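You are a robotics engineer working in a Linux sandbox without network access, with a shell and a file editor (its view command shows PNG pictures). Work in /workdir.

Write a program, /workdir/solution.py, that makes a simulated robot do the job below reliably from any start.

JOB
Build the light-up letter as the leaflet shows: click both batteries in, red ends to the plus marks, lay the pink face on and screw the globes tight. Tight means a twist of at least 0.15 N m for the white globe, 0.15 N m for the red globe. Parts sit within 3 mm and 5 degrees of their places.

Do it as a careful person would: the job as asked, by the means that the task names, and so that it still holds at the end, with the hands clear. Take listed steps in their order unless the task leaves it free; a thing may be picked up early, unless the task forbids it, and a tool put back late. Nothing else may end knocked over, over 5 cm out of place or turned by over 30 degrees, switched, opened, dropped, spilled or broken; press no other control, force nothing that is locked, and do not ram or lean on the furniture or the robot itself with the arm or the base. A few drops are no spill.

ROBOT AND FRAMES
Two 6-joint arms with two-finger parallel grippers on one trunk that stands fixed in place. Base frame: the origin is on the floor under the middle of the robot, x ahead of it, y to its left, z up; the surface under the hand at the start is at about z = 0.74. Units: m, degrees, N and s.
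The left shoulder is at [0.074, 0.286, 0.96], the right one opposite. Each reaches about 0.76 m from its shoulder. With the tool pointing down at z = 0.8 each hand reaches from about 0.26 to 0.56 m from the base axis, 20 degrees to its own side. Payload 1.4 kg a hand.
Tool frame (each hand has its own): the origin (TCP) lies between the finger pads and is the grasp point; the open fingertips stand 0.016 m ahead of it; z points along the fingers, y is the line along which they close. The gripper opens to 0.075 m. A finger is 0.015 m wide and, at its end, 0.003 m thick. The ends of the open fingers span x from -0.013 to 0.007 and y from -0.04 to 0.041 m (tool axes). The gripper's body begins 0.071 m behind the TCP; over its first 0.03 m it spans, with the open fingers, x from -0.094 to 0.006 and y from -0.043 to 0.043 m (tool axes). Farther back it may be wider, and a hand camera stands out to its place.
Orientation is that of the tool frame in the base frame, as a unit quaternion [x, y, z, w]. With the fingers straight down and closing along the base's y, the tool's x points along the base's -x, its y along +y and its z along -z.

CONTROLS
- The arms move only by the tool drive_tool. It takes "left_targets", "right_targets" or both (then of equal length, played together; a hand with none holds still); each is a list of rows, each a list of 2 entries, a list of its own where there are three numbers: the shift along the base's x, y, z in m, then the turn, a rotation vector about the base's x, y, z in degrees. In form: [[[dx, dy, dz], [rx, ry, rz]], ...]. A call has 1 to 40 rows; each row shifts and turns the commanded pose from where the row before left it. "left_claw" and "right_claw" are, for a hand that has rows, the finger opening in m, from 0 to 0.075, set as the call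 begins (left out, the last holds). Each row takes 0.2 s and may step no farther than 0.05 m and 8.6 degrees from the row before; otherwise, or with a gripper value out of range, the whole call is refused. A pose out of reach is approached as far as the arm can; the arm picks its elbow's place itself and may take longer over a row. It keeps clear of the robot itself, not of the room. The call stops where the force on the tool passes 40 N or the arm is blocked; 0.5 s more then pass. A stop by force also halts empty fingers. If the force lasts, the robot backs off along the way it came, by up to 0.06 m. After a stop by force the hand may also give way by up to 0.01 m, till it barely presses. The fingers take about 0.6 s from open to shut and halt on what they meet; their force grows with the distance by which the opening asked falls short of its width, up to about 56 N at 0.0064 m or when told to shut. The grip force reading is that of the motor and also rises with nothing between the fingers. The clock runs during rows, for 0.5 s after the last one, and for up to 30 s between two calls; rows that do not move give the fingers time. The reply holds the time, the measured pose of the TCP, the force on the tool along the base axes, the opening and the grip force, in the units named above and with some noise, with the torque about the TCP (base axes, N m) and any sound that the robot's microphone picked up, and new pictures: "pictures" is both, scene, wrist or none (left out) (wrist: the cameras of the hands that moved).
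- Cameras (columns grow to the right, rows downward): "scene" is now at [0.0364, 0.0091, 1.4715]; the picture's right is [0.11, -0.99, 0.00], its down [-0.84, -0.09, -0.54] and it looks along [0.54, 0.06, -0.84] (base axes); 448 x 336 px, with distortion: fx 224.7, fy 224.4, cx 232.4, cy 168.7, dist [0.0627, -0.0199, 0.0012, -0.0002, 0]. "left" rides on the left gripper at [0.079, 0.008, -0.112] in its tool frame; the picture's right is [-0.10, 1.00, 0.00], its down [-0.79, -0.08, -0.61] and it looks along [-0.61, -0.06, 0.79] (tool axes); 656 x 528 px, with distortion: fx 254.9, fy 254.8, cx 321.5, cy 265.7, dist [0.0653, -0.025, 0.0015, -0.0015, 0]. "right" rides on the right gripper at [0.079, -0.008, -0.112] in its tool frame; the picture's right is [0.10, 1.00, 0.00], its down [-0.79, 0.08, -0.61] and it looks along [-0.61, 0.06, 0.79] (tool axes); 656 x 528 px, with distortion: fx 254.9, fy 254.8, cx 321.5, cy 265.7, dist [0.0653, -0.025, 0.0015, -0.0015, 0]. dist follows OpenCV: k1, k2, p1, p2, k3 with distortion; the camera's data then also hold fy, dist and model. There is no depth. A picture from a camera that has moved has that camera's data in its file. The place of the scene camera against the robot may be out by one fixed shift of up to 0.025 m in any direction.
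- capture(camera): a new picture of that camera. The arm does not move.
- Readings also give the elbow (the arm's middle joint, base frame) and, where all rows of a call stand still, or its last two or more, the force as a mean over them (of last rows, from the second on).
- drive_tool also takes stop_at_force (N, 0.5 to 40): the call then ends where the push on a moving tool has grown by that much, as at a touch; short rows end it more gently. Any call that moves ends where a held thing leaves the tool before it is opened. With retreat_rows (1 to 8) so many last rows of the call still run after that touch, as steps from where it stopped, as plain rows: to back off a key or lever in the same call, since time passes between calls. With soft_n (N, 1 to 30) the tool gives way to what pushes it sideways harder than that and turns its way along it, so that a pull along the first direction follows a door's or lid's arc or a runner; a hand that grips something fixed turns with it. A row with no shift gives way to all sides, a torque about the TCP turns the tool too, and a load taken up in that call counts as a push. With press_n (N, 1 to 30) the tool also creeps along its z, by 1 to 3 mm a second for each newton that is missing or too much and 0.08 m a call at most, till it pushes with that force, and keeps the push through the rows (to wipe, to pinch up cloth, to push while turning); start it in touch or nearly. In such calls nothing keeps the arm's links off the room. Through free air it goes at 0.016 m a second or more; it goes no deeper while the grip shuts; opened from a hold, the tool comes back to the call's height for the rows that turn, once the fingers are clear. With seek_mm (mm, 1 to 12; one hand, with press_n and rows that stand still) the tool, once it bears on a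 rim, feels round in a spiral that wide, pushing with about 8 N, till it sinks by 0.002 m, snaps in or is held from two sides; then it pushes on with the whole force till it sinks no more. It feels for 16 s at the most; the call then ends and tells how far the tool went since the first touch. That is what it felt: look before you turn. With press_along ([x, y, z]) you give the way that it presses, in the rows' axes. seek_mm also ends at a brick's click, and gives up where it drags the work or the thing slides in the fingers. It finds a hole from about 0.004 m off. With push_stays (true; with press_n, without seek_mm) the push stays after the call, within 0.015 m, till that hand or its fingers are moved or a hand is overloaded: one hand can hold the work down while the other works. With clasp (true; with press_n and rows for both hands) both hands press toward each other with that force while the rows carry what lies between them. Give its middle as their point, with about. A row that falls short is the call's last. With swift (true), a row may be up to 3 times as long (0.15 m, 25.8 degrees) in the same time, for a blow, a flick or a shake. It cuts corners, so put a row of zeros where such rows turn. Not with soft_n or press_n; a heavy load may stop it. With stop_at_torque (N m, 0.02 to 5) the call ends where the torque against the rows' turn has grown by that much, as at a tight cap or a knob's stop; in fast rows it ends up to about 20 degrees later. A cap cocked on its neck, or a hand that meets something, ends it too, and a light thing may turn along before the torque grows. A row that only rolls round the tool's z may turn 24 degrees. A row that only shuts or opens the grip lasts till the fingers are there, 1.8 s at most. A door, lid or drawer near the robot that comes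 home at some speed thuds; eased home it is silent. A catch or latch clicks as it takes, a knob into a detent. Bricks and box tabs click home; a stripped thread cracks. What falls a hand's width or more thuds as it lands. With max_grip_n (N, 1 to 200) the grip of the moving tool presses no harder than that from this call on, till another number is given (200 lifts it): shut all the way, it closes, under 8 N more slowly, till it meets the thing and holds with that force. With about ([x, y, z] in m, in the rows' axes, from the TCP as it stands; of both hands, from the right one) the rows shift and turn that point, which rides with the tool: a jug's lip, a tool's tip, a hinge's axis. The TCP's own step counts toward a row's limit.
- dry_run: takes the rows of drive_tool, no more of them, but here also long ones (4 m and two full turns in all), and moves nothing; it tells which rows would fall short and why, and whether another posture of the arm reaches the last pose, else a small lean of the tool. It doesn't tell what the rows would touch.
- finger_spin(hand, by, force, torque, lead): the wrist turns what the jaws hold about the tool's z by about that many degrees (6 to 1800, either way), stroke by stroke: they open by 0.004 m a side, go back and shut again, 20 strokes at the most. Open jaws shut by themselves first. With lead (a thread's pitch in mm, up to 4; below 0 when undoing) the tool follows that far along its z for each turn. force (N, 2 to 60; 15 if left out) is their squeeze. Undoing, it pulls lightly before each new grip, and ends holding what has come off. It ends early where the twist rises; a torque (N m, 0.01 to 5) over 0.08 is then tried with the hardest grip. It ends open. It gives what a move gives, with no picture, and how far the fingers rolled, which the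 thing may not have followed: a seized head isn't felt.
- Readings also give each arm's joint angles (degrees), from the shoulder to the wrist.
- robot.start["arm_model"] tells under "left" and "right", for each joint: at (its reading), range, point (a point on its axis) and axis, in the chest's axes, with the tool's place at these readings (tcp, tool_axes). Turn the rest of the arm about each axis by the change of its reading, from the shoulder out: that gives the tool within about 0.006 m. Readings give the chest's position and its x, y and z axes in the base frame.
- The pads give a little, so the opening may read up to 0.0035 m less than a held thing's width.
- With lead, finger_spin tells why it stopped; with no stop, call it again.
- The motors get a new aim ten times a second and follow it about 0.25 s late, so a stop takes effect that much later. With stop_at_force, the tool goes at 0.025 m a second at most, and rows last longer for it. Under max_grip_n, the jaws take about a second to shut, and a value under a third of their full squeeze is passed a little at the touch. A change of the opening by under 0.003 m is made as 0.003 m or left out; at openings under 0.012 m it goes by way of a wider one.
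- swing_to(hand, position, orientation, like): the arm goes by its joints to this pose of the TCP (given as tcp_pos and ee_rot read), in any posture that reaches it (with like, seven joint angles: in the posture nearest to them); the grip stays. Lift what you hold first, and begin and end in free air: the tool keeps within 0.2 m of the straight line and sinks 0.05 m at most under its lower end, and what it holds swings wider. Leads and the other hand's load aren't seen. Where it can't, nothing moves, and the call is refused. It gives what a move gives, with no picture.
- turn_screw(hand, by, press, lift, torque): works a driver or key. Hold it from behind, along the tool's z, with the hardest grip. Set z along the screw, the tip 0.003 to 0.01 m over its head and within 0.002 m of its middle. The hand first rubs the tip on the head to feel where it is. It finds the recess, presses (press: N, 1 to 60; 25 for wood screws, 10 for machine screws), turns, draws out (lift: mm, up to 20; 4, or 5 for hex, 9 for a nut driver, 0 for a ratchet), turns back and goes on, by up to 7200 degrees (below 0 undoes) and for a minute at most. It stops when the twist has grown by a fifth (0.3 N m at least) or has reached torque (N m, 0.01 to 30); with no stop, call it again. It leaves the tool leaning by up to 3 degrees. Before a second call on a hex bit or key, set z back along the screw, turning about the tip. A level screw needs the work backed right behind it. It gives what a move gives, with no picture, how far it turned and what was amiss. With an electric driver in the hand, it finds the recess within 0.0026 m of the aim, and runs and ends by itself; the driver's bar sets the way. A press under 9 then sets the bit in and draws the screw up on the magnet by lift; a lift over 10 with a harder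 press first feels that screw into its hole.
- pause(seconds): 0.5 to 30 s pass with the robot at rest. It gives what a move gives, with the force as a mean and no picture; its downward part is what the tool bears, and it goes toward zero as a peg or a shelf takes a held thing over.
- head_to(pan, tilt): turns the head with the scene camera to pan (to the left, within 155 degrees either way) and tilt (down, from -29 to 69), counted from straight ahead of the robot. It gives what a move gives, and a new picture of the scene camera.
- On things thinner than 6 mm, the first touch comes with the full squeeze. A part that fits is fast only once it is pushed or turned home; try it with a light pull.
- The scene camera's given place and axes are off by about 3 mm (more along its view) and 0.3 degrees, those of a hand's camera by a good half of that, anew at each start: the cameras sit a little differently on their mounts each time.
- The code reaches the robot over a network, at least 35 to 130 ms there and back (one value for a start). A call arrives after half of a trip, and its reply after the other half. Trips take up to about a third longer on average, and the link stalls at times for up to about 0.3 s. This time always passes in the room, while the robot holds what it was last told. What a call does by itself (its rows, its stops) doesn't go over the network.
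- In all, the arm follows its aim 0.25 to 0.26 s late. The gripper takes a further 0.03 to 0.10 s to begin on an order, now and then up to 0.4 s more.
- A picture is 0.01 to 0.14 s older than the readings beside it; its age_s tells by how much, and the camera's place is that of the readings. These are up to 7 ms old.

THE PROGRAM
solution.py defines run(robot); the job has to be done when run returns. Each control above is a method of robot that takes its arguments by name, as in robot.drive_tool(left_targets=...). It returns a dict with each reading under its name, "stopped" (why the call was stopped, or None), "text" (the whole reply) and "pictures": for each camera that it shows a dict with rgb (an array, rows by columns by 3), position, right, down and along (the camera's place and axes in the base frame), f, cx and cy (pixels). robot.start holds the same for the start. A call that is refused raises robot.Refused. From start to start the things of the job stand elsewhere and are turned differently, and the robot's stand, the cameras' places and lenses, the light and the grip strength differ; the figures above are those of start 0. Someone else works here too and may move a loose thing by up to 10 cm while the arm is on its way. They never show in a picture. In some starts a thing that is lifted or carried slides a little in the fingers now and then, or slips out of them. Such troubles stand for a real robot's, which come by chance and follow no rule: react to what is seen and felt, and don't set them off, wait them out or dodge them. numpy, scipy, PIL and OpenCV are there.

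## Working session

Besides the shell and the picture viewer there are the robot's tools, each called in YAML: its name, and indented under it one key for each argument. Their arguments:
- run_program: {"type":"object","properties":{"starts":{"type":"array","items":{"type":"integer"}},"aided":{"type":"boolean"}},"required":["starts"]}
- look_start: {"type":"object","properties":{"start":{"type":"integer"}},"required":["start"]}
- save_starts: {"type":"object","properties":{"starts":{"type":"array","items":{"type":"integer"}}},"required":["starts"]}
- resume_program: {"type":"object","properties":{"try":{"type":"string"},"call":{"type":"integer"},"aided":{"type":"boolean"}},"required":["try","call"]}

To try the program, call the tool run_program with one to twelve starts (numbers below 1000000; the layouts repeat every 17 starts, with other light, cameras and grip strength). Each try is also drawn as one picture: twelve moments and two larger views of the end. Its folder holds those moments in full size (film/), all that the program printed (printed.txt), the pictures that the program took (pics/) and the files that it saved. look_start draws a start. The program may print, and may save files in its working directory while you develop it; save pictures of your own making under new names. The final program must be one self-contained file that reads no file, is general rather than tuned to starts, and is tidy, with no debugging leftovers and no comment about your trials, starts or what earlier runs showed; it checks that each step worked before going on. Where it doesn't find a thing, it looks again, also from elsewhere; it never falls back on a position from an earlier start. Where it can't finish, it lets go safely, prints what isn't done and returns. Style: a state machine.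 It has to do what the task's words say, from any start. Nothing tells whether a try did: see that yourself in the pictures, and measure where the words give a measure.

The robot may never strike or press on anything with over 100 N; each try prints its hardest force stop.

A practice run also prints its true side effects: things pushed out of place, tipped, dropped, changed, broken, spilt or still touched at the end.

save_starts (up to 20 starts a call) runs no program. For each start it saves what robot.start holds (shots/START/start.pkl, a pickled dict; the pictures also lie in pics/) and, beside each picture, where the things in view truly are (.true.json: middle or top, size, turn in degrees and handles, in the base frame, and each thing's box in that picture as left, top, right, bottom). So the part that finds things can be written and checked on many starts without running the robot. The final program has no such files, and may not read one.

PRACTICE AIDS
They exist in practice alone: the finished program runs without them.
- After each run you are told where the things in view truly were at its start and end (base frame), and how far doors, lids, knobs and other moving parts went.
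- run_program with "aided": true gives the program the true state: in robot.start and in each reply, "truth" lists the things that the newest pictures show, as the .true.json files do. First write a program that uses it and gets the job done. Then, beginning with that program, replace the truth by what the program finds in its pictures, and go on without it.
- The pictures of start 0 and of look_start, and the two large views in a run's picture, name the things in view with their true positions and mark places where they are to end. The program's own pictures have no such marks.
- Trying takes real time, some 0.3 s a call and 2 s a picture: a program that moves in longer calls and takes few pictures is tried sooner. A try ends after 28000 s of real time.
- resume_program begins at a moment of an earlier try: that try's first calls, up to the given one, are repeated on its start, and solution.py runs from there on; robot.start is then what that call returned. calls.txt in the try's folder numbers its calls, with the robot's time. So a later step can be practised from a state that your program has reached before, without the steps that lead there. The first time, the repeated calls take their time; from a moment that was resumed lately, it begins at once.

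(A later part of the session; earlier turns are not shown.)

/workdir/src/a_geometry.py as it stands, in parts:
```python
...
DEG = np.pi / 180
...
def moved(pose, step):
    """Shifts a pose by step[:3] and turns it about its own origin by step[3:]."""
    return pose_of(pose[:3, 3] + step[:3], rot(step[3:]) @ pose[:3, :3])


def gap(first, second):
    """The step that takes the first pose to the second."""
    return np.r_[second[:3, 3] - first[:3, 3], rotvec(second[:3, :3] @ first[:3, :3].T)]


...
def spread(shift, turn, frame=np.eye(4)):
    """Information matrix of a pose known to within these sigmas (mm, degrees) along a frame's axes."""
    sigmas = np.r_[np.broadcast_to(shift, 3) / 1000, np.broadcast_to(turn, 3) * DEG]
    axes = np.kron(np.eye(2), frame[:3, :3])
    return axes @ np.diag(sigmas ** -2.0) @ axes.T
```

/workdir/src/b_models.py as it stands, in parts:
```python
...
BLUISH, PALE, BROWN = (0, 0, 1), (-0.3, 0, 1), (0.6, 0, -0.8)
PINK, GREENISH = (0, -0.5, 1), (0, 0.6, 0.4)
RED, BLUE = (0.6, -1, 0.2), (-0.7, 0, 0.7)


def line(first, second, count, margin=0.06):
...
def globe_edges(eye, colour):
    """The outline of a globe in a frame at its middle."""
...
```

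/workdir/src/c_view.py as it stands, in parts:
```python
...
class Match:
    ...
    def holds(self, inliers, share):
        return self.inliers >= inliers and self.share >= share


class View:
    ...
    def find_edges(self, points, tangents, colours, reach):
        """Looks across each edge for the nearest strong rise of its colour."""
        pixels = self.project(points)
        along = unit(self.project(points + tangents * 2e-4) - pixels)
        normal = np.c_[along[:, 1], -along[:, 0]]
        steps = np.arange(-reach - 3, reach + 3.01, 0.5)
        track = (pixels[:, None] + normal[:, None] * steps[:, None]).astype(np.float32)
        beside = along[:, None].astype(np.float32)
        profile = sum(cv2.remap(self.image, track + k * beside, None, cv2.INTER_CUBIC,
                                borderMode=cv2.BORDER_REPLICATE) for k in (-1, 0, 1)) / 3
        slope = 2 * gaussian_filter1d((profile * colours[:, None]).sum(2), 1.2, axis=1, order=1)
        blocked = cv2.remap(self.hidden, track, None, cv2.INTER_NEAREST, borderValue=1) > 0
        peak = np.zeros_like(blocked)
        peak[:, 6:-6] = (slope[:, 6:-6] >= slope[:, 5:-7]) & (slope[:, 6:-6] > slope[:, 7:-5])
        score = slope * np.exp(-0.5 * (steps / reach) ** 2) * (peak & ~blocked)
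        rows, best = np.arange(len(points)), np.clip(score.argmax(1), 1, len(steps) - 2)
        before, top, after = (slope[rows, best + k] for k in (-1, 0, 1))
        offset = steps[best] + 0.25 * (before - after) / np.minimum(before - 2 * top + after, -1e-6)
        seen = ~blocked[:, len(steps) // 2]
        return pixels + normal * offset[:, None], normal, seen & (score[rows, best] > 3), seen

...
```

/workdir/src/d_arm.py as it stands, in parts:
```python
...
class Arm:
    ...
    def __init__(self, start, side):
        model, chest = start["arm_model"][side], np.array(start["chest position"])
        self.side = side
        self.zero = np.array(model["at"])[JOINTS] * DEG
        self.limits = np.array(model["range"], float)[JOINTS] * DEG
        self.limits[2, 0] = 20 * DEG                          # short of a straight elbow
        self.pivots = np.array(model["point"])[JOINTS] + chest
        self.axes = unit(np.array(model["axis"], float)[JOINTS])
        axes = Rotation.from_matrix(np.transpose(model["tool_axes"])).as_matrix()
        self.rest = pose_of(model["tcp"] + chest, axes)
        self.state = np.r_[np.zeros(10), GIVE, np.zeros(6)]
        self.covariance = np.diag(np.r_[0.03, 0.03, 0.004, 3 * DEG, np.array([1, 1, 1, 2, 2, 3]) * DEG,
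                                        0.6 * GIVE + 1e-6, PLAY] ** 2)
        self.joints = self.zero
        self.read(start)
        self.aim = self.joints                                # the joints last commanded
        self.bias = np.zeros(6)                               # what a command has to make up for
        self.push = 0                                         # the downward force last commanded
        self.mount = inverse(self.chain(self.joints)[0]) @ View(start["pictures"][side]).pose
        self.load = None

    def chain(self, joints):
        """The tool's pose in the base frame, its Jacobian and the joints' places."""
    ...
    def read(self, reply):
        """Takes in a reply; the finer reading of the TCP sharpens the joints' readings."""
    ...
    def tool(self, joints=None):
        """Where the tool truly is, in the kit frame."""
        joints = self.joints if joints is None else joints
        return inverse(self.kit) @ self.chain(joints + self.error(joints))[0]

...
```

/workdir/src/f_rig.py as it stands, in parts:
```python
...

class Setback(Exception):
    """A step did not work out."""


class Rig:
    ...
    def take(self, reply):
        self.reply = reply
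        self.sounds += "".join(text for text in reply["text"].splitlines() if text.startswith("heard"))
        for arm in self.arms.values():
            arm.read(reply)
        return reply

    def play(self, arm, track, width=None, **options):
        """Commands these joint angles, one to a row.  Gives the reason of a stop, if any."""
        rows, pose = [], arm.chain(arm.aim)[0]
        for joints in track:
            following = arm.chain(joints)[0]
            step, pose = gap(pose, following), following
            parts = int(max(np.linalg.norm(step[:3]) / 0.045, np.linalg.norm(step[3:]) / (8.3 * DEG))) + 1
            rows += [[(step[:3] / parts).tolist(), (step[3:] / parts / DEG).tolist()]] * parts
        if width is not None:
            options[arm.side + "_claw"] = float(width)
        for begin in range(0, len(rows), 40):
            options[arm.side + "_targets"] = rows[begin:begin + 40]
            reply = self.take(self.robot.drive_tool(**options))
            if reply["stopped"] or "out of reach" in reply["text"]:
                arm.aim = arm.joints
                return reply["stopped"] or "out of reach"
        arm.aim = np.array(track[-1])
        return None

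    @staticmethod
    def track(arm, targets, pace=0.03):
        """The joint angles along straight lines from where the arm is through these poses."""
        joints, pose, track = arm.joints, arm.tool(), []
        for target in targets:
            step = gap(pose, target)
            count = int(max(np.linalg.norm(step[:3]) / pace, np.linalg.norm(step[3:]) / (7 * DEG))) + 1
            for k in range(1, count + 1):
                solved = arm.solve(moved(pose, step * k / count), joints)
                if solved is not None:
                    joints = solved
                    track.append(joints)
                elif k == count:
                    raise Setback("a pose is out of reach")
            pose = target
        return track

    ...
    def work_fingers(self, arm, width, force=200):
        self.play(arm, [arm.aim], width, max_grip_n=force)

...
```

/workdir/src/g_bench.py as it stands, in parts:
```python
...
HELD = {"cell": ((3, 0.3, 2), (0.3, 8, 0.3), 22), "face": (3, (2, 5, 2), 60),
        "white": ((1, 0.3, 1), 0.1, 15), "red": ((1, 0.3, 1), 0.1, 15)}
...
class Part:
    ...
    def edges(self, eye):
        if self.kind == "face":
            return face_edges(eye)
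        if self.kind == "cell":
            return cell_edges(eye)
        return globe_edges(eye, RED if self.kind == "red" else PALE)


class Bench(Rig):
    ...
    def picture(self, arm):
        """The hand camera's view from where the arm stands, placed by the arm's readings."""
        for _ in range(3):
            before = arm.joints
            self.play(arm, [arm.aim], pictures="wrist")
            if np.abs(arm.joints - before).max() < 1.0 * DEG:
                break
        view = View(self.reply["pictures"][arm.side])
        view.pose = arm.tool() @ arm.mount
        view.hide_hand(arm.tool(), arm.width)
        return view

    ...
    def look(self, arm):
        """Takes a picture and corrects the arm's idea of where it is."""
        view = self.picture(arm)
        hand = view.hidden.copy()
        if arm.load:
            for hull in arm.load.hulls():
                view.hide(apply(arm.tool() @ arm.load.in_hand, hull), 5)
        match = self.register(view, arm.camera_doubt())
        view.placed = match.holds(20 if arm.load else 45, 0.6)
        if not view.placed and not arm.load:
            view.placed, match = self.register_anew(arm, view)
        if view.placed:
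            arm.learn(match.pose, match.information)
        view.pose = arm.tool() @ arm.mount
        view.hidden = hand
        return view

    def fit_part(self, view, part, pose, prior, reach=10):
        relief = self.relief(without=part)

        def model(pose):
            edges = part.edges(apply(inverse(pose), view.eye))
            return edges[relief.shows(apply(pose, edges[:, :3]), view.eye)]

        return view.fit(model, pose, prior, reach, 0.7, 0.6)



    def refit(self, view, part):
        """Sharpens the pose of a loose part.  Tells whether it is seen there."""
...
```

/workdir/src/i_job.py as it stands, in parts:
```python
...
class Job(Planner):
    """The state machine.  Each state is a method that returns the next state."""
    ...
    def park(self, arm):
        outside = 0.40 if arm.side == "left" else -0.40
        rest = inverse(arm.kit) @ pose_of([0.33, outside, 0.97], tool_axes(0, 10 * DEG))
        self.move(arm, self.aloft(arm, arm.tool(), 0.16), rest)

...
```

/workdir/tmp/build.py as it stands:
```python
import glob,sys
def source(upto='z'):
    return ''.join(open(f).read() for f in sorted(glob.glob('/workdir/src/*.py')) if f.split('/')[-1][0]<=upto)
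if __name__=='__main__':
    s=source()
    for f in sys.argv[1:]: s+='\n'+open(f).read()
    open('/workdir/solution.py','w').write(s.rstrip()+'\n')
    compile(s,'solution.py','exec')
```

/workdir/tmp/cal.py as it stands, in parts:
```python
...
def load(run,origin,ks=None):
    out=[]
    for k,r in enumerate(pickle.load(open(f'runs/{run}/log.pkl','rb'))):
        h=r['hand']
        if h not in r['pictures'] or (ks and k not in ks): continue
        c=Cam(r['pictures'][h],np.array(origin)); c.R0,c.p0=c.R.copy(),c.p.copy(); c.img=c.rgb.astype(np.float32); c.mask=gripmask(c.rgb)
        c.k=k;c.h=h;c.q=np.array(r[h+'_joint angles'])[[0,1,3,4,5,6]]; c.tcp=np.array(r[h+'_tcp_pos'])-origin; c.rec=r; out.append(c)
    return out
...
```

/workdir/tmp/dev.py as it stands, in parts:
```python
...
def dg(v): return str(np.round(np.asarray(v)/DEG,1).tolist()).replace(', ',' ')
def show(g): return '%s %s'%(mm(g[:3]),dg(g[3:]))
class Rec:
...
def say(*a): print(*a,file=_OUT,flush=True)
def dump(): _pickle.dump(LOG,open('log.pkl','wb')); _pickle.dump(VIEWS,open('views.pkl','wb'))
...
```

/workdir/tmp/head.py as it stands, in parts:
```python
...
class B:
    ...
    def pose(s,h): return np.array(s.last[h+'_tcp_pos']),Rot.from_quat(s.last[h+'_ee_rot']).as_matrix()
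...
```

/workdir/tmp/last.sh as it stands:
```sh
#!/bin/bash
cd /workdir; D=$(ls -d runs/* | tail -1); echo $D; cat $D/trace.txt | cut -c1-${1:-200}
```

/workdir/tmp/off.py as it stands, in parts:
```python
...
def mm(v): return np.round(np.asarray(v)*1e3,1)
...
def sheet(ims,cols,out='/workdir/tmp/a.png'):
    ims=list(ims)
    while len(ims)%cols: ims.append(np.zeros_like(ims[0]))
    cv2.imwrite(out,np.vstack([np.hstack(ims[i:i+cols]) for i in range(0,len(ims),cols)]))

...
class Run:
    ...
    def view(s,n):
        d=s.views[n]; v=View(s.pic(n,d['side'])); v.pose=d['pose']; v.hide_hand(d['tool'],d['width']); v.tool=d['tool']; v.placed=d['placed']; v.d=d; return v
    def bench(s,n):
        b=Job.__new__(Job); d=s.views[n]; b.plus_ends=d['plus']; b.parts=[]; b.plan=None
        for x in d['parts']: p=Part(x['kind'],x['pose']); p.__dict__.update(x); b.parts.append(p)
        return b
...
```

```bash
cd /workdir && cat > tmp/t21.py <<'E'
import pickle,glob,numpy as np
rows=[]
for d in sorted(glob.glob('/workdir/runs/*')):
    try: L=pickle.load(open(d+'/log.pkl','rb'))
    except Exception as e: continue
    for e in L:
        r=[x for x in e if isinstance(x,dict) and 'left_joint angles' in x]
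        if not r: continue
        r=r[0]
        for s in('left','right'):
            q=r[s+'_joint angles']; rows.append((d[-12:],s,q,r[s+'_moment']))
print(len(rows))
seen=set()
for d,s,q,m in sorted(rows,key=lambda r:-r[2][4])[:400]:
    k=(d,s,round(q[4]),round(q[6]/20))
    if k in seen: continue
    seen.add(k); print(d,s,q,m)
E
python3 tmp/t21.py | head -50
```

```text
1614
s/024_start1 right [12.0, 43.6, 0.0, 51.6, 83.5, 89.9, -0.5] [-0.01, -0.08, -0.05]
s/024_start1 right [12.1, 43.5, 0.0, 51.6, 83.4, 90.0, -0.5] [-0.02, -0.03, 0.01]
s/022_start1 right [12.3, 42.6, 0.0, 53.8, 82.2, 90.0, -0.2] [0.01, -0.06, 0.07]
s/022_start1 left [23.3, 42.7, 0.0, 53.7, 81.8, 90.4, 0.2] [-0.01, -0.06, 0.03]
s/024_start1 left [23.3, 42.5, 0.0, 53.8, 81.6, 90.5, 0.3] [0.03, -0.05, 0.01]
s/020_start1 right [18.2, 53.1, 0.0, 31.5, 79.1, 89.8, 0.0] [-0.04, 0.09, -0.02]
s/027_start1 left [33.6, 71.5, 0.0, 26.6, 78.8, 102.3, 86.8] [-0.06, -0.07, -0.03]
s/027_start1 left [33.5, 72.2, 0.0, 24.5, 78.5, 102.2, 86.5] [0.02, -0.02, -0.06]
s/027_start1 left [36.7, 70.3, 0.0, 28.1, 77.4, 81.9, -90.1] [0.01, 0.1, 0.0]
s/027_start1 left [33.9, 70.1, 0.0, 28.9, 77.2, 102.2, 87.0] [0.04, 0.05, 0.0]
s/027_start1 left [36.8, 70.3, 0.0, 29.4, 77.2, 81.9, -89.7] [-0.02, -0.25, 0.06]
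/006_start11 left [45.9, 20.6, 0.0, 82.4, 76.6, 90.2, 45.7] [0.02, -0.02, 0.0]
/007_start11 left [45.9, 20.6, 0.0, 82.4, 76.6, 90.2, 45.7] [0.02, -0.02, 0.0]
s/020_start1 left [46.3, 21.3, 0.0, 81.3, 76.6, 90.2, 46.2] [0.02, -0.01, 0.02]
s/021_start1 left [46.3, 21.3, 0.0, 81.3, 76.6, 90.2, 46.2] [0.02, -0.01, 0.02]
s/022_start1 left [46.3, 21.3, 0.0, 81.3, 76.6, 90.2, 46.2] [0.02, -0.01, 0.02]
s/024_start1 left [46.3, 21.3, 0.0, 81.3, 76.6, 90.2, 46.2] [0.02, -0.01, 0.02]
s/020_start1 left [27.8, 50.4, 0.0, 36.2, 76.0, 90.4, 0.2] [-0.06, 0.08, 0.01]
s/027_start1 left [34.1, 69.4, 0.0, 30.8, 76.0, 102.1, 87.3] [-0.02, 0.05, -0.03]
s/027_start1 left [36.8, 69.3, 0.0, 31.8, 75.8, 82.2, -89.6] [0.05, -0.13, 0.05]
s/027_start1 left [36.7, 68.7, 0.0, 32.3, 75.4, 81.9, -90.1] [0.0, 0.01, 0.05]
s/027_start1 left [36.9, 68.7, 0.0, 32.6, 75.2, 82.2, -89.8] [0.07, -0.01, 0.02]
s/027_start1 left [33.7, 73.2, 0.0, 22.6, 74.7, 100.2, 52.4] [0.02, 0.08, -0.03]
s/027_start1 left [37.1, 67.6, 0.0, 34.1, 74.3, 82.6, -89.5] [0.02, -0.05, 0.01]
/006_start11 right [14.8, 11.6, 0.0, 94.1, 74.1, 89.8, 14.9] [0.01, -0.03, 0.02]
/007_start11 right [14.8, 11.6, 0.0, 94.1, 74.1, 89.8, 14.9] [0.01, -0.03, 0.02]
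s/027_start1 left [34.1, 72.4, 0.0, 25.5, 72.7, 99.8, 46.8] [-0.03, 0.1, -0.05]
s/020_start1 right [-46.4, 3.5, 0.0, 103.6, 72.3, 90.7, -46.3] [-0.03, -0.03, -0.01]
s/021_start1 right [-46.4, 3.5, 0.0, 103.6, 72.3, 90.7, -46.3] [-0.03, -0.03, -0.01]
s/022_start1 right [-46.4, 3.5, 0.0, 103.6, 72.3, 90.7, -46.3] [-0.03, -0.03, -0.01]
s/024_start1 right [-46.4, 3.5, 0.0, 103.6, 72.3, 90.7, -46.3] [-0.03, -0.03, -0.01]
s/027_start1 left [34.4, 71.2, 0.0, 27.6, 72.1, 100.5, 53.0] [-0.08, -0.03, -0.13]
s/027_start1 left [35.6, 68.1, 0.0, 26.3, 71.5, 92.2, -1.2] [-0.01, -0.03, -0.01]
s/027_start1 left [34.1, 71.4, 0.0, 27.5, 71.5, 99.7, 46.9] [0.03, 0.07, 0.0]
s/027_start1 right [36.6, 70.1, 0.0, 31.7, 70.8, 106.0, 62.6] [0.18, -0.39, 0.1]
s/027_start1 left [35.3, 60.9, 0.0, 33.5, 70.2, 92.8, -1.3] [-0.02, 0.0, 0.0]
s/027_start1 right [36.7, 69.2, 0.0, 33.1, 69.8, 106.0, 62.6] [0.11, -0.2, 0.0]
s/027_start1 left [35.4, 60.4, 0.0, 34.4, 69.3, 92.8, -1.2] [-0.08, -0.05, -0.03]
s/027_start1 right [2.4, 63.2, 0.0, 37.6, 69.0, 88.9, -1.5] [-0.05, 0.04, -0.02]
s/027_start1 left [35.5, 65.9, 0.0, 30.6, 68.5, 92.7, -1.3] [-0.01, -0.02, 0.0]
/012_start11 right [34.0, 51.8, 0.0, 60.7, 68.1, 92.4, 33.4] [0.05, -0.05, -0.02]
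/013_start11 right [34.0, 51.8, 0.0, 60.7, 68.1, 92.4, 33.4] [0.03, -0.04, -0.02]
/014_start11 right [34.0, 51.8, 0.0, 60.7, 68.1, 92.4, 33.4] [0.03, -0.04, -0.02]
s/027_start1 right [2.6, 62.6, 0.0, 40.7, 67.7, 89.0, -1.8] [0.0, -0.04, 0.0]
/012_start11 right [34.0, 50.9, 0.0, 61.4, 67.3, 92.4, 33.6] [-0.02, 0.01, 0.01]
/015_start11 right [-22.5, 5.3, 0.0, 99.4, 66.2, 88.7, -21.9] [-0.06, -0.08, -0.05]
/016_start11 right [-22.6, 5.3, 0.0, 99.2, 66.2, 88.7, -21.9] [-0.04, 0.01, -0.03]
s/027_start1 left [35.7, 72.1, 0.0, 25.2, 66.0, 86.1, -23.8] [-0.07, 0.0, 0.01]
/006_start11 right [-22.9, 4.1, 0.0, 100.6, 65.3, 86.3, -22.5] [-0.02, 0.08, 0.04]
```

View /workdir/runs/027_start1/film/10_468s.png

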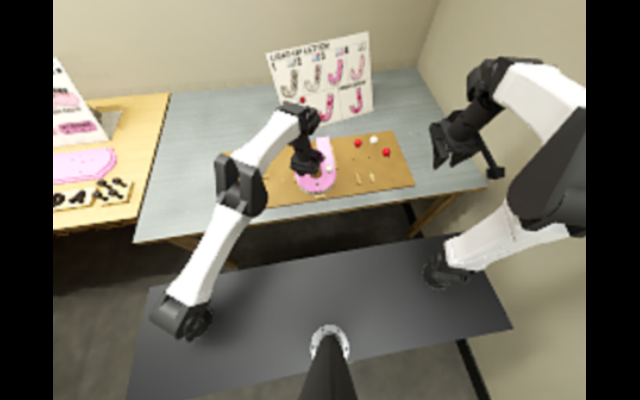

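```bash
cd /workdir && cat > tmp/x10.py <<'E'

def run(robot):
    b=Job(Rec(robot)); a=b.arms['left']
    b.arms['right'].state[:3]=a.state[:3]=[.49,-.04,.749]
    b.park(b.arms['right'])
    def go(q,n=None):
        q=np.array(q)*DEG; n=n or int(np.abs(q-a.aim).max()/(6*DEG))+1
        s=b.play(a,[a.aim+(q-a.aim)*k/n for k in range(1,n+1)]+[q])
        say(dg(q),'lag',dg(q-a.joints),'F',a.force,'M',a.moment,s,[l for l in b.reply['text'].split('\n') if 'allow' in l])
    for q5,q6 in((102,86.5),(90,0),(82,-90),(102,110),(115,60)):
        for q4 in(70,76,80,84,86): go([20,45,45,q4,q5,q6])
        go([20,45,45,70,q5,q6])
    go([20,45,60,60,90,0])
    for sh,ro in((0.00006,0),(-0.00004,0),(0,0.04),(0,-0.006)):
        p0=a.chain(a.joints)[0]
        for k in range(6): b.take(b.robot.drive_tool(left_targets=[[[0,sh,0],[0,0,ro]]]*40))
        say('sent',sh*240e3,ro*240,'got',show(gap(p0,a.chain(a.joints)[0])))
    dump()
E
python3 tmp/build.py tmp/dev.py tmp/x10.py
```

```text
(no output)
```

run_program:
  starts: [1]
  aided: true

```text
start 1: the program ran to its end; ended at 263 s after 56 calls; force stops 0; side effects: none; picture: runs/028_start1/film.png
truly, at the start (base frame, m): marquee letter face middle [0.546, 0.215, 0.763], turned 0.0 degrees; battery middle [0.462, -0.205, 0.76], turned 0.0 degrees; battery middle [0.462, -0.26, 0.76], turned 0.0 degrees; white globe middle [0.562, -0.205, 0.768], turned -90.0 degrees; red globe middle [0.562, -0.345, 0.768], turned -90.0 degrees; white globe middle [0.562, -0.275, 0.768], turned -90.0 degrees; red globe middle [0.632, -0.24, 0.768], turned -90.0 degrees; white globe middle [0.632, -0.31, 0.768], turned -90.0 degrees; marquee letter shell middle [0.546, -0.04, 0.773], turned 0.0 degrees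; marquee letter work board middle [0.547, -0.04, 0.75], turned -90.0 degrees
truly, at the end (base frame, m): marquee letter face middle [0.546, 0.215, 0.763], turned 0.0 degrees; battery middle [0.462, -0.205, 0.76], turned 0.0 degrees; battery middle [0.462, -0.26, 0.76], turned 0.0 degrees; white globe middle [0.562, -0.205, 0.768], turned -90.0 degrees; red globe middle [0.562, -0.345, 0.768], turned -90.0 degrees; white globe middle [0.562, -0.275, 0.768], turned -90.0 degrees; red globe middle [0.632, -0.24, 0.768], turned -90.0 degrees; white globe middle [0.632, -0.31, 0.768], turned -90.0 degrees; marquee letter work board middle [0.547, -0.04, 0.75], turned -90.0 degrees; marquee letter shell middle [0.546, -0.04, 0.773], turned 0.0 degrees
```

```bash
cd /workdir && tmp/last.sh 250
```

```text
runs/028_start1
[20.0 45.0 45.0 70.0 102.0 86.5] lag [-0.3 0.8 -0.7 0.4 0.1 -0.0] F [ 5.5 -2.2  1.8] M [0.03 0.07 0.02] None ["left joints allow a turn about the tool's z of: [20.0, -30.0]"]
[20.0 45.0 45.0 76.0 102.0 86.5] lag [-0.2 0.3 -0.7 0.6 0.0 -0.1] F [ 2.1 -0.6  0.4] M [ 0.   -0.02  0.02] None ["left joints allow a turn about the tool's z of: [30.0, -30.0]"]
[20.0 45.0 45.0 80.0 102.0 86.5] lag [-0.0 0.4 -1.0 0.7 0.2 0.1] F [-0.9  1.2 -1.7] M [ 0.01 -0.01  0.02] None ["left joints allow a turn about the tool's z of: [20.0, -30.0]"]
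[20.0 45.0 45.0 84.0 102.0 86.5] lag [-0.1 0.0 -0.6 0.4 0.2 0.0] F [ 2.8 -1.3  1.4] M [ 0.02  0.02 -0.01] None ["left joints allow a turn about the tool's z of: [10.0, -30.0]"]
[20.0 45.0 45.0 86.0 102.0 86.5] lag [-0.2 0.1 -0.7 1.8 0.1 -0.0] F [ 1.  -0.2 -0.5] M [-0.02 -0.03 -0.01] None ["left joints allow a turn about the tool's z of: [10.0, -30.0]"]
[20.0 45.0 45.0 70.0 102.0 86.5] lag [0.0 -0.8 1.6 -0.7 -0.0 0.0] F [0.3 0.  0.1] M [0.01 0.01 0.03] None ["left joints allow a turn about the tool's z of: [20.0, -30.0]"]
[20.0 45.0 45.0 70.0 90.0 0.0] lag [-0.1 -0.3 -0.1 -0.0 -0.4 -0.3] F [-0.6  0.6  0. ] M [0.01 0.   0.03] None ["left joints allow a turn about the tool's z of: [120.0, -120.0]"]
[20.0 45.0 45.0 76.0 90.0 0.0] lag [-0.1 0.1 -0.8 0.6 -0.2 -0.2] F [ 6.6 -1.2  2.4] M [ 0.03  0.05 -0.01] None ["left joints allow a turn about the tool's z of: [120.0, -120.0]"]
[20.0 45.0 45.0 80.0 90.0 0.0] lag [-0.1 0.3 -0.4 0.3 -0.1 -0.2] F [ 1.7 -0.4  0.3] M [-0.01 -0.03  0.02] None ["left joints allow a turn about the tool's z of: [120.0, -120.0]"]
[20.0 45.0 45.0 84.0 90.0 0.0] lag [-0.0 0.3 0.0 0.4 0.0 -0.1] F [ 6.6 -2.6  2.3] M [0.05 0.03 0.01] None ["left joints allow a turn about the tool's z of: [120.0, -120.0]"]
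[20.0 45.0 45.0 86.0 90.0 0.0] lag [-0.0 -0.4 1.1 2.1 -0.1 -0.1] F [ 3.2 -1.1 -0.1] M [-0.09 -0.19  0.02] None ["left joints allow a turn about the tool's z of: [120.0, -120.0]"]
[20.0 45.0 45.0 70.0 90.0 0.0] lag [-0.1 0.2 -0.2 -0.1 -0.2 -0.2] F [ 4.5 -0.8  1.4] M [ 0.03  0.07 -0.01] None ["left joints allow a turn about the tool's z of: [120.0, -120.0]"]
[20.0 45.0 45.0 70.0 82.0 -90.0] lag [-0.1 -0.3 0.6 -0.4 -0.4 -0.3] F [2.2 0.3 1.6] M [0.03 0.   0.01] None ["left joints allow a turn about the tool's z of: [20.0, -20.0]"]
[20.0 45.0 45.0 76.0 82.0 -90.0] lag [-0.1 0.1 -0.8 0.6 -0.2 -0.1] F [2.4 0.1 1.5] M [-0.02 -0.02  0.01] None ["left joints allow a turn about the tool's z of: [20.0, -30.0]"]
[20.0 45.0 45.0 80.0 82.0 -90.0] lag [-0.1 0.1 0.1 0.2 -0.1 -0.2] F [ 0.1 -0.7  0. ] M [-0.03  0.   -0.02] None ["left joints allow a turn about the tool's z of: [20.0, -20.0]"]
[20.0 45.0 45.0 84.0 82.0 -90.0] lag [-0.2 -0.2 0.1 0.5 -0.0 -0.1] F [ 0.7 -0.3 -0.4] M [-0.03 -0.06 -0.01] None ["left joints allow a turn about the tool's z of: [20.0, -10.0]"]
[20.0 45.0 45.0 86.0 82.0 -90.0] lag [-0.1 -0.2 0.0 2.2 -0.0 -0.2] F [ 0.2  0.  -1. ] M [-0.07 -0.16 -0.02] None ["left joints allow a turn about the tool's z of: [20.0, -10.0]"]
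[20.0 45.0 45.0 70.0 82.0 -90.0] lag [-0.2 -0.2 -0.3 0.2 -0.3 -0.2] F [ 1.4 -0.9  0.3] M [0.02 0.   0.  ] None ["left joints allow a turn about the tool's z of: [20.0, -20.0]"]
[20.0 45.0 45.0 70.0 102.0 110.0] lag [0.1 -0.1 0.3 -0.2 0.6 0.2] F [ 0.9 -0.1  0.2] M [ 0.    0.   -0.02] None ["left joints allow a turn about the tool's z of: [20.0, 0.0]"]
[20.0 45.0 45.0 76.0 102.0 110.0] lag [-0.0 -0.4 0.6 -0.1 0.3 0.1] F [-1.2  0.6 -1.5] M [-0.08 -0.02 -0.03] None ["left joints allow a turn about the tool's z of: [20.0, 0.0]"]
[20.0 45.0 45.0 80.0 102.0 110.0] lag [-0.1 -0.4 0.9 -0.2 0.3 0.1] F [ 8.9 -3.4  2.5] M [ 0.02  0.07 -0.03] None ["left joints allow a turn about the tool's z of: [20.0, 0.0]"]
[20.0 45.0 45.0 84.0 102.0 110.0] lag [-0.0 -0.7 1.1 0.2 0.2 0.1] F [-1.1  0.3 -0.6] M [-0.05  0.   -0.04] None ["left joints allow a turn about the tool's z of: [10.0, 0.0]"]
[20.0 45.0 45.0 86.0 102.0 110.0] lag [-0.0 -0.9 1.6 1.9 0.3 0.1] F [ 1.4 -0.7 -0.5] M [-0.08 -0.16  0.01] None ["left joints allow a turn about the tool's z of: [0.0, 0.0]"]
[20.0 45.0 45.0 70.0 102.0 110.0] lag [-0.2 -0.5 0.6 -0.4 -0.1 -0.2] F [ 8.3 -2.2  2.2] M [ 0.    0.12 -0.08] None ["left joints allow a turn about the tool's z of: [20.0, 0.0]"]
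[20.0 45.0 45.0 70.0 115.0 60.0] lag [0.1 -0.4 -0.0 -0.2 0.4 -0.4] F [-8.6  3.4 -3.1] M [-0.01 -0.1   0.09] None ["left joints allow a turn about the tool's z of: [40.0, -50.0]"]
[20.0 45.0 45.0 76.0 115.0 60.0] lag [-0.1 0.4 -1.8 1.0 0.3 -0.3] F [ 4.4 -1.3  0.5] M [-0.03  0.05 -0.02] None ["left joints allow a turn about the tool's z of: [180.0, -50.0]"]
[20.0 45.0 45.0 80.0 115.0 60.0] lag [-0.2 0.4 -0.4 0.3 0.2 -0.2] F [-1.8 -0.3 -0.2] M [-0.05 -0.02 -0.03] None ["left joints allow a turn about the tool's z of: [40.0, -50.0]"]
[20.0 45.0 45.0 84.0 115.0 60.0] lag [0.1 0.1 0.1 0.1 0.2 0.0] F [ 8.2 -4.4  2.1] M [0.05 0.09 0.06] None ["left joints allow a turn about the tool's z of: [20.0, -50.0]"]
[20.0 45.0 45.0 86.0 115.0 60.0] lag [-0.1 -0.1 -0.3 1.5 -0.0 0.1] F [ 2.  -0.5  0.3] M [-0.04 -0.04 -0.01] None ["left joints allow a turn about the tool's z of: [10.0, -50.0]"]
[20.0 45.0 45.0 70.0 115.0 60.0] lag [-0.2 -0.2 0.4 -0.3 -0.2 -0.1] F [-9.   3.5 -4. ] M [-0.02 -0.08 -0.03] None ["left joints allow a turn about the tool's z of: [40.0, -50.0]"]
[20.0 45.0 60.0 60.0 90.0 0.0] lag [-0.2 -0.3 -0.4 0.1 -0.4 -0.2] F [ 1.7 -0.1  0.2] M [0.03 0.04 0.  ] None ["left joints allow a turn about the tool's z of: [120.0, -120.0]"]
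sent 14.4 0 got [0.4 25.2 0.4] [0.2 -0.1 -0.1]
sent -9.600000000000001 0 got [1.2 0.0 1.4] [-0.2 -0.3 0.0]
sent 0.0 9.6 got [-0.1 -1.9 2.1] [-0.6 0.1 9.4]
sent 0.0 -1.44 got [1.3 1.0 0.5] [0.5 -0.2 -2.0]
```

```bash
cd /workdir/tmp && cat t13.py; python3 t13.py 27 white 141 146 149 154; python3 - <<'E'
exec(open('/workdir/tmp/off.py').read())
R=Run(27)
sheet([R.view(n).image[...,::-1].astype(np.uint8)[::-1,::-1] for n in(141,146,97,102)],2,'/workdir/tmp/b.png')
E
```

```text
from off import *
R=Run(int(sys.argv[1])); ims=[]
for n in map(int,sys.argv[3:]):
    v=R.view(n); b=R.bench(n); c=[p for p in b.parts if p.kind==sys.argv[2]]
    P=[v.tool@p.in_hand if p.in_hand is not None else p.pose for p in c]; k=int(np.argmin([np.linalg.norm(x[:3,3]-v.tool[:3,3]) for x in P]))
    e=c[k].edges(apply(inverse(P[k]),v.eye))
    ims.append(around(v,draw(v,[(apply(P[k],e[:,:3]),(0,255,0))],4),P[k][:3,3],440,440,4))
sheet(ims,3)
```

View /workdir/tmp/b.png

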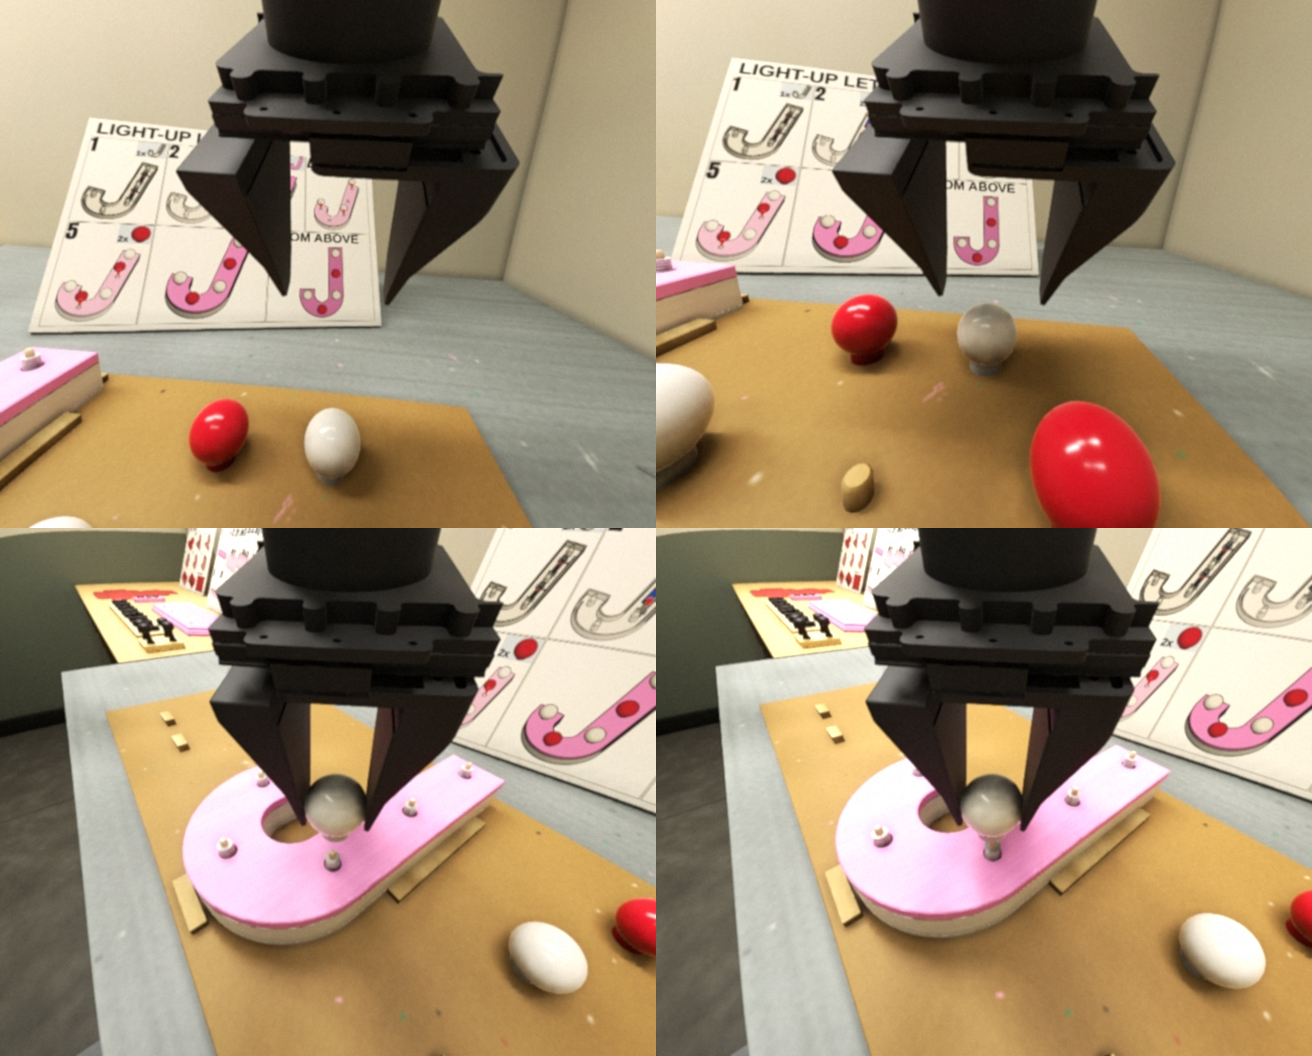

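```bash
cd /workdir && python3 - <<'E'
import pickle,glob
seen=set()
for d in sorted(glob.glob('/workdir/runs/*')):
    try: L=pickle.load(open(d+'/log.pkl','rb'))
    except Exception as e: continue
    for e in L:
        for r in e:
            if isinstance(r,dict) and 'text' in r:
                for l in r['text'].split('\n'):
                    if not l.startswith(('time_s','left_','right_','chest','head pan','left joints','right joints','pictures')):
                        import re
                        k=re.sub(r'[-\d.]+','#',l)[:150]
                        if k not in seen: seen.add(k); print(d[-11:],l[:330])
E
cat tmp/x6.py | head -60
```

```text
006_start11 right hand out of reach, approached as far as the arm can: row 6 (row 6: the arm would meet the robot's body; short by 0.025 m and 0.0 degrees)
006_start11 stops so far: 1, the hardest at 44 N
006_start11 stopped in row 3 (right hand): the force on the tool passed its limit at 44 N (the readings are from after the stop); the commanded pose is now the measured one
006_start11 stopped in row 8 (right hand): the force on the tool changed by as much as was asked; the commanded pose now lies on the row's line, as far along as the tool got
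009_start11 taken
012_start11 heard: snap
017_start11 fingers rolled: 96.0
017_start11 strokes: 5
/024_start1 stopped in row 10 (left hand): the held thing left the tool; the commanded pose is now the measured one
/027_start1 stopped in row 18 (right hand): the torque grew by the amount asked; the commanded pose is now the measured one
/027_start1 stopped in row 18 (left hand): the torque grew by the amount asked; the commanded pose is now the measured one
def main(robot):
    b=restore(robot,'/workdir/runs/012_start11/state_54.pkl'); a=b.arms['right']
    R=tool_axes(0,10*DEG); off=np.array([0,0,.016])
    def at(p): return pose_of(np.array(p)-R@off,R)
    S=at([.047,-.052,.022])
    b.move(a,raised(S,.06),width=0,look=True); b.look(a)
    b.settle(a,raised(S,.016)); b.look(a); rep(b,a,'hover',raised(S,.016),off); truth(b,'batt')
    for d in (0,-5,-10,-15,-20,-25,-30,-35,-40):
        b.drive(a,[a.solve(raised(S,d/1e3))]*2,look=True); rep(b,a,'press %s'%d,S,off); truth(b,'batt')
    b.move(a,raised(S,.07),look=True); truth(b,'batt')
    checkpoint(b)
```

```bash
cd /workdir && cp -r src tmp/src_v1 && python3 - <<'E'
import re
def sub(f,a,b,n=1):
    s=open(f).read(); assert s.count(a)>=1,(f,a); open(f,'w').write(s.replace(a,b) if n==0 else s.replace(a,b,n))
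sub('src/d_arm.py',"""        self.aim = self.joints                                # the joints last commanded
""","""        self.aim = self.chain(self.joints)[0]                 # the pose last commanded
""")
s=open('src/f_rig.py').read()
a=s.index('    def play('); b=s.index('    @staticmethod\n    def track')
s=s[:a]+'''    def play(self, arm, track=(), width=None, **options):
        """Commands these joint angles, one to a row.  Gives the reason of a stop, if any."""
        rows = []
        for joints in track:
            goal = arm.chain(joints)[0]
            way = gap(arm.aim, goal)
            for left in range(int(max(np.linalg.norm(way[:3]) / 0.045, np.linalg.norm(way[3:]) / ROW_TURN)), -1, -1):
                step = gap(arm.aim, goal) / (left + 1)
                shift, turn = np.round(step[:3], 4), np.round(step[3:] / DEG, 2)    # as the robot rounds them
                rows.append([shift.tolist(), turn.tolist()])
                arm.aim = moved(arm.aim, np.r_[shift, turn * DEG])
        rows = rows or [[[0, 0, 0], [0, 0, 0]]]
        if width is not None:
            options[arm.side + "_claw"] = float(width)
        for begin in range(0, len(rows), 40):
            options[arm.side + "_targets"] = rows[begin:begin + 40]
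            reply = self.take(self.robot.drive_tool(**options))
            if reply["stopped"] or "out of reach" in reply["text"]:
                arm.aim = arm.chain(arm.joints)[0]
                return reply["stopped"] or "out of reach"
        return None

'''+s[b:]
s=s.replace("self.play(arm, [arm.aim], width, max_grip_n=force)","self.play(arm, width=width, max_grip_n=force)")
s=s.replace('''class Setback(Exception):''','''ROW_TURN = 8.5 * DEG


class Setback(Exception):''')
s=s.replace("/ (7 * DEG))) + 1","/ (8.2 * DEG))) + 1")
open('src/f_rig.py','w').write(s)
sub('src/g_bench.py','self.play(arm, [arm.aim], pictures="wrist")','self.play(arm, pictures="wrist")')
sub('src/g_bench.py','match.holds(20 if arm.load else 45, 0.6)','match.holds(20, 0.6)')
sub('src/g_bench.py','RED if self.kind == "red" else PALE','RED if self.kind == "red" else ANY')
sub('src/g_bench.py',"reach, 0.7, 0.6)\n\n\n\n","reach, 0.7, 0.6)\n\n")
sub('src/b_models.py','RED, BLUE = (0.6, -1, 0.2), (-0.7, 0, 0.7)\n','RED, BLUE = (0.6, -1, 0.2), (-0.7, 0, 0.7)\nANY = (0, 0, 0)                                               # a change of any colour, either way\n')
sub('src/c_view.py','''        slope = 2 * gaussian_filter1d((profile * colours[:, None]).sum(2), 1.2, axis=1, order=1)
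''','''        change = 2 * gaussian_filter1d(profile, 1.2, axis=1, order=1)
        slope = np.where(colours.any(1)[:, None], (change * colours[:, None]).sum(2), np.linalg.norm(change, axis=2) / 2)
''')
E
cat > tmp/t22.py <<'E'
from off import *
import builtins
R=Run(27)
for n in sorted(R.views):
    v=R.view(n); b=R.bench(n)
    for p in b.parts:
        if p.kind!='white' or p.seat is not None: continue
        held=p.in_hand is not None
        P=v.tool@p.in_hand if held else p.pose
        if np.linalg.norm(P[:3,3]-v.eye)>.3: continue
        out=[]
        for col in (PALE,ANY):
            p.edges=lambda eye,col=col: globe_edges(eye,col)
            pr=spread(*HELD['white'][:2],v.tool) if held else spread((3,3,.6),.1)
            m=b.fit_part(v,p,moved(P,np.array([.001,0,.0005,0,0,0])),pr,16 if held else 10)
            out.append('%d %.2f %s'%(m.inliers,m.share,mm(m.pose[:3,3])))
        print(n,'held' if held else '    ',*out)
E
cd tmp && python3 t22.py
```

```text
68      42 0.70 [  69.2 -166.2   21.5] 54 0.90 [  67.1 -165.    21.5]
68      37 0.62 [  68.8 -237.3   21.5] 58 0.97 [  67.7 -235.8   21.5]
73      46 0.77 [  70.1 -166.1   21.6] 55 0.92 [  67.4 -164.2   21.5]
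73      37 0.62 [  69.7 -236.7   21.5] 58 0.97 [  68.1 -235.    21.5]
78      39 0.65 [  67.8 -164.4   21.3] 57 0.95 [  66.1 -163.6   21.3]
78      42 0.70 [  68.4 -235.3   21.3] 59 0.98 [  67.1 -234.    21.3]
81      14 0.88 [  64.8 -167.9   21.3] 16 0.94 [  65.1 -167.3   21.2]
81      19 1.00 [  65.5 -236.3   21.3] 19 1.00 [  65.4 -236.3   21.4]
81      48 0.80 [ 134.8 -270.9   21.4] 51 0.85 [ 134.8 -270.9   21.4]
83      13 0.59 [  64.5 -169.5   21. ] 19 0.86 [  64.3 -169.4   21.2]
83      48 0.80 [  65.1 -237.7   21.1] 56 0.93 [  65.1 -237.7   21.1]
83      18 0.30 [ 139.  -271.6   21.7] 46 0.77 [ 134.2 -272.3   20.8]
86      56 0.93 [  66.6 -164.8   21.5] 54 0.90 [  66.6 -164.7   21.5]
86      60 1.00 [  66.8 -234.6   21.5] 60 1.00 [  66.8 -234.6   21.5]
91      46 0.77 [  66.6 -165.2   21.5] 56 0.93 [  66.5 -165.1   21.5]
91      58 0.97 [  66.6 -234.9   21.6] 58 0.97 [  66.6 -234.9   21.6]
91      19 0.86 [ 137.4 -269.8   21.5] 21 0.95 [ 137.3 -269.8   21.5]
97      52 0.87 [  64.9 -164.2   21.4] 54 0.90 [  64.9 -164.2   21.4]
97 held 18 0.55 [  1.7 -53.1  91.3] 26 0.79 [  1.5 -53.   90.5]
97      0 0.00 [ 138.9 -269.3   21.5] 0 0.00 [ 138.9 -269.3   21.5]
102      51 0.85 [  64.  -164.2   21.3] 53 0.88 [  64.  -164.2   21.3]
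102 held 18 0.56 [ -0.9 -52.1  79.1] 29 0.88 [ -1.1 -52.   78.3]
102      0 0.00 [ 138.9 -269.3   21.5] 0 0.00 [ 138.9 -269.3   21.5]
138      50 0.83 [  65.9 -164.3   21.4] 53 0.88 [  65.7 -164.2   21.4]
141      13 1.00 [  66.6 -166.3   21.4] 13 1.00 [  66.6 -166.3   21.4]
141      51 0.85 [ 136.3 -270.4   21.5] 57 0.95 [ 136.3 -270.4   21.5]
146      17 0.63 [  65.1 -167.    21.3] 27 1.00 [  64.8 -166.9   21.5]
146      28 0.47 [ 134.9 -269.9   21.4] 49 0.82 [ 134.2 -269.8   21. ]
149      59 0.98 [  66.5 -165.3   21.5] 59 0.98 [  66.5 -165.3   21.5]
154      51 0.85 [  66.5 -165.5   21.5] 56 0.93 [  66.4 -165.5   21.6]
154      36 0.60 [ 138.  -271.2   21.4] 48 0.80 [ 136.7 -270.6   21.4]
160 held 25 0.81 [  0.7  50.2 120.6] 27 0.87 [  1.   50.4 119.7]
165 held 26 0.84 [ 0.3 51.6 77.2] 28 0.88 [ 0.2 51.7 76.2]
```

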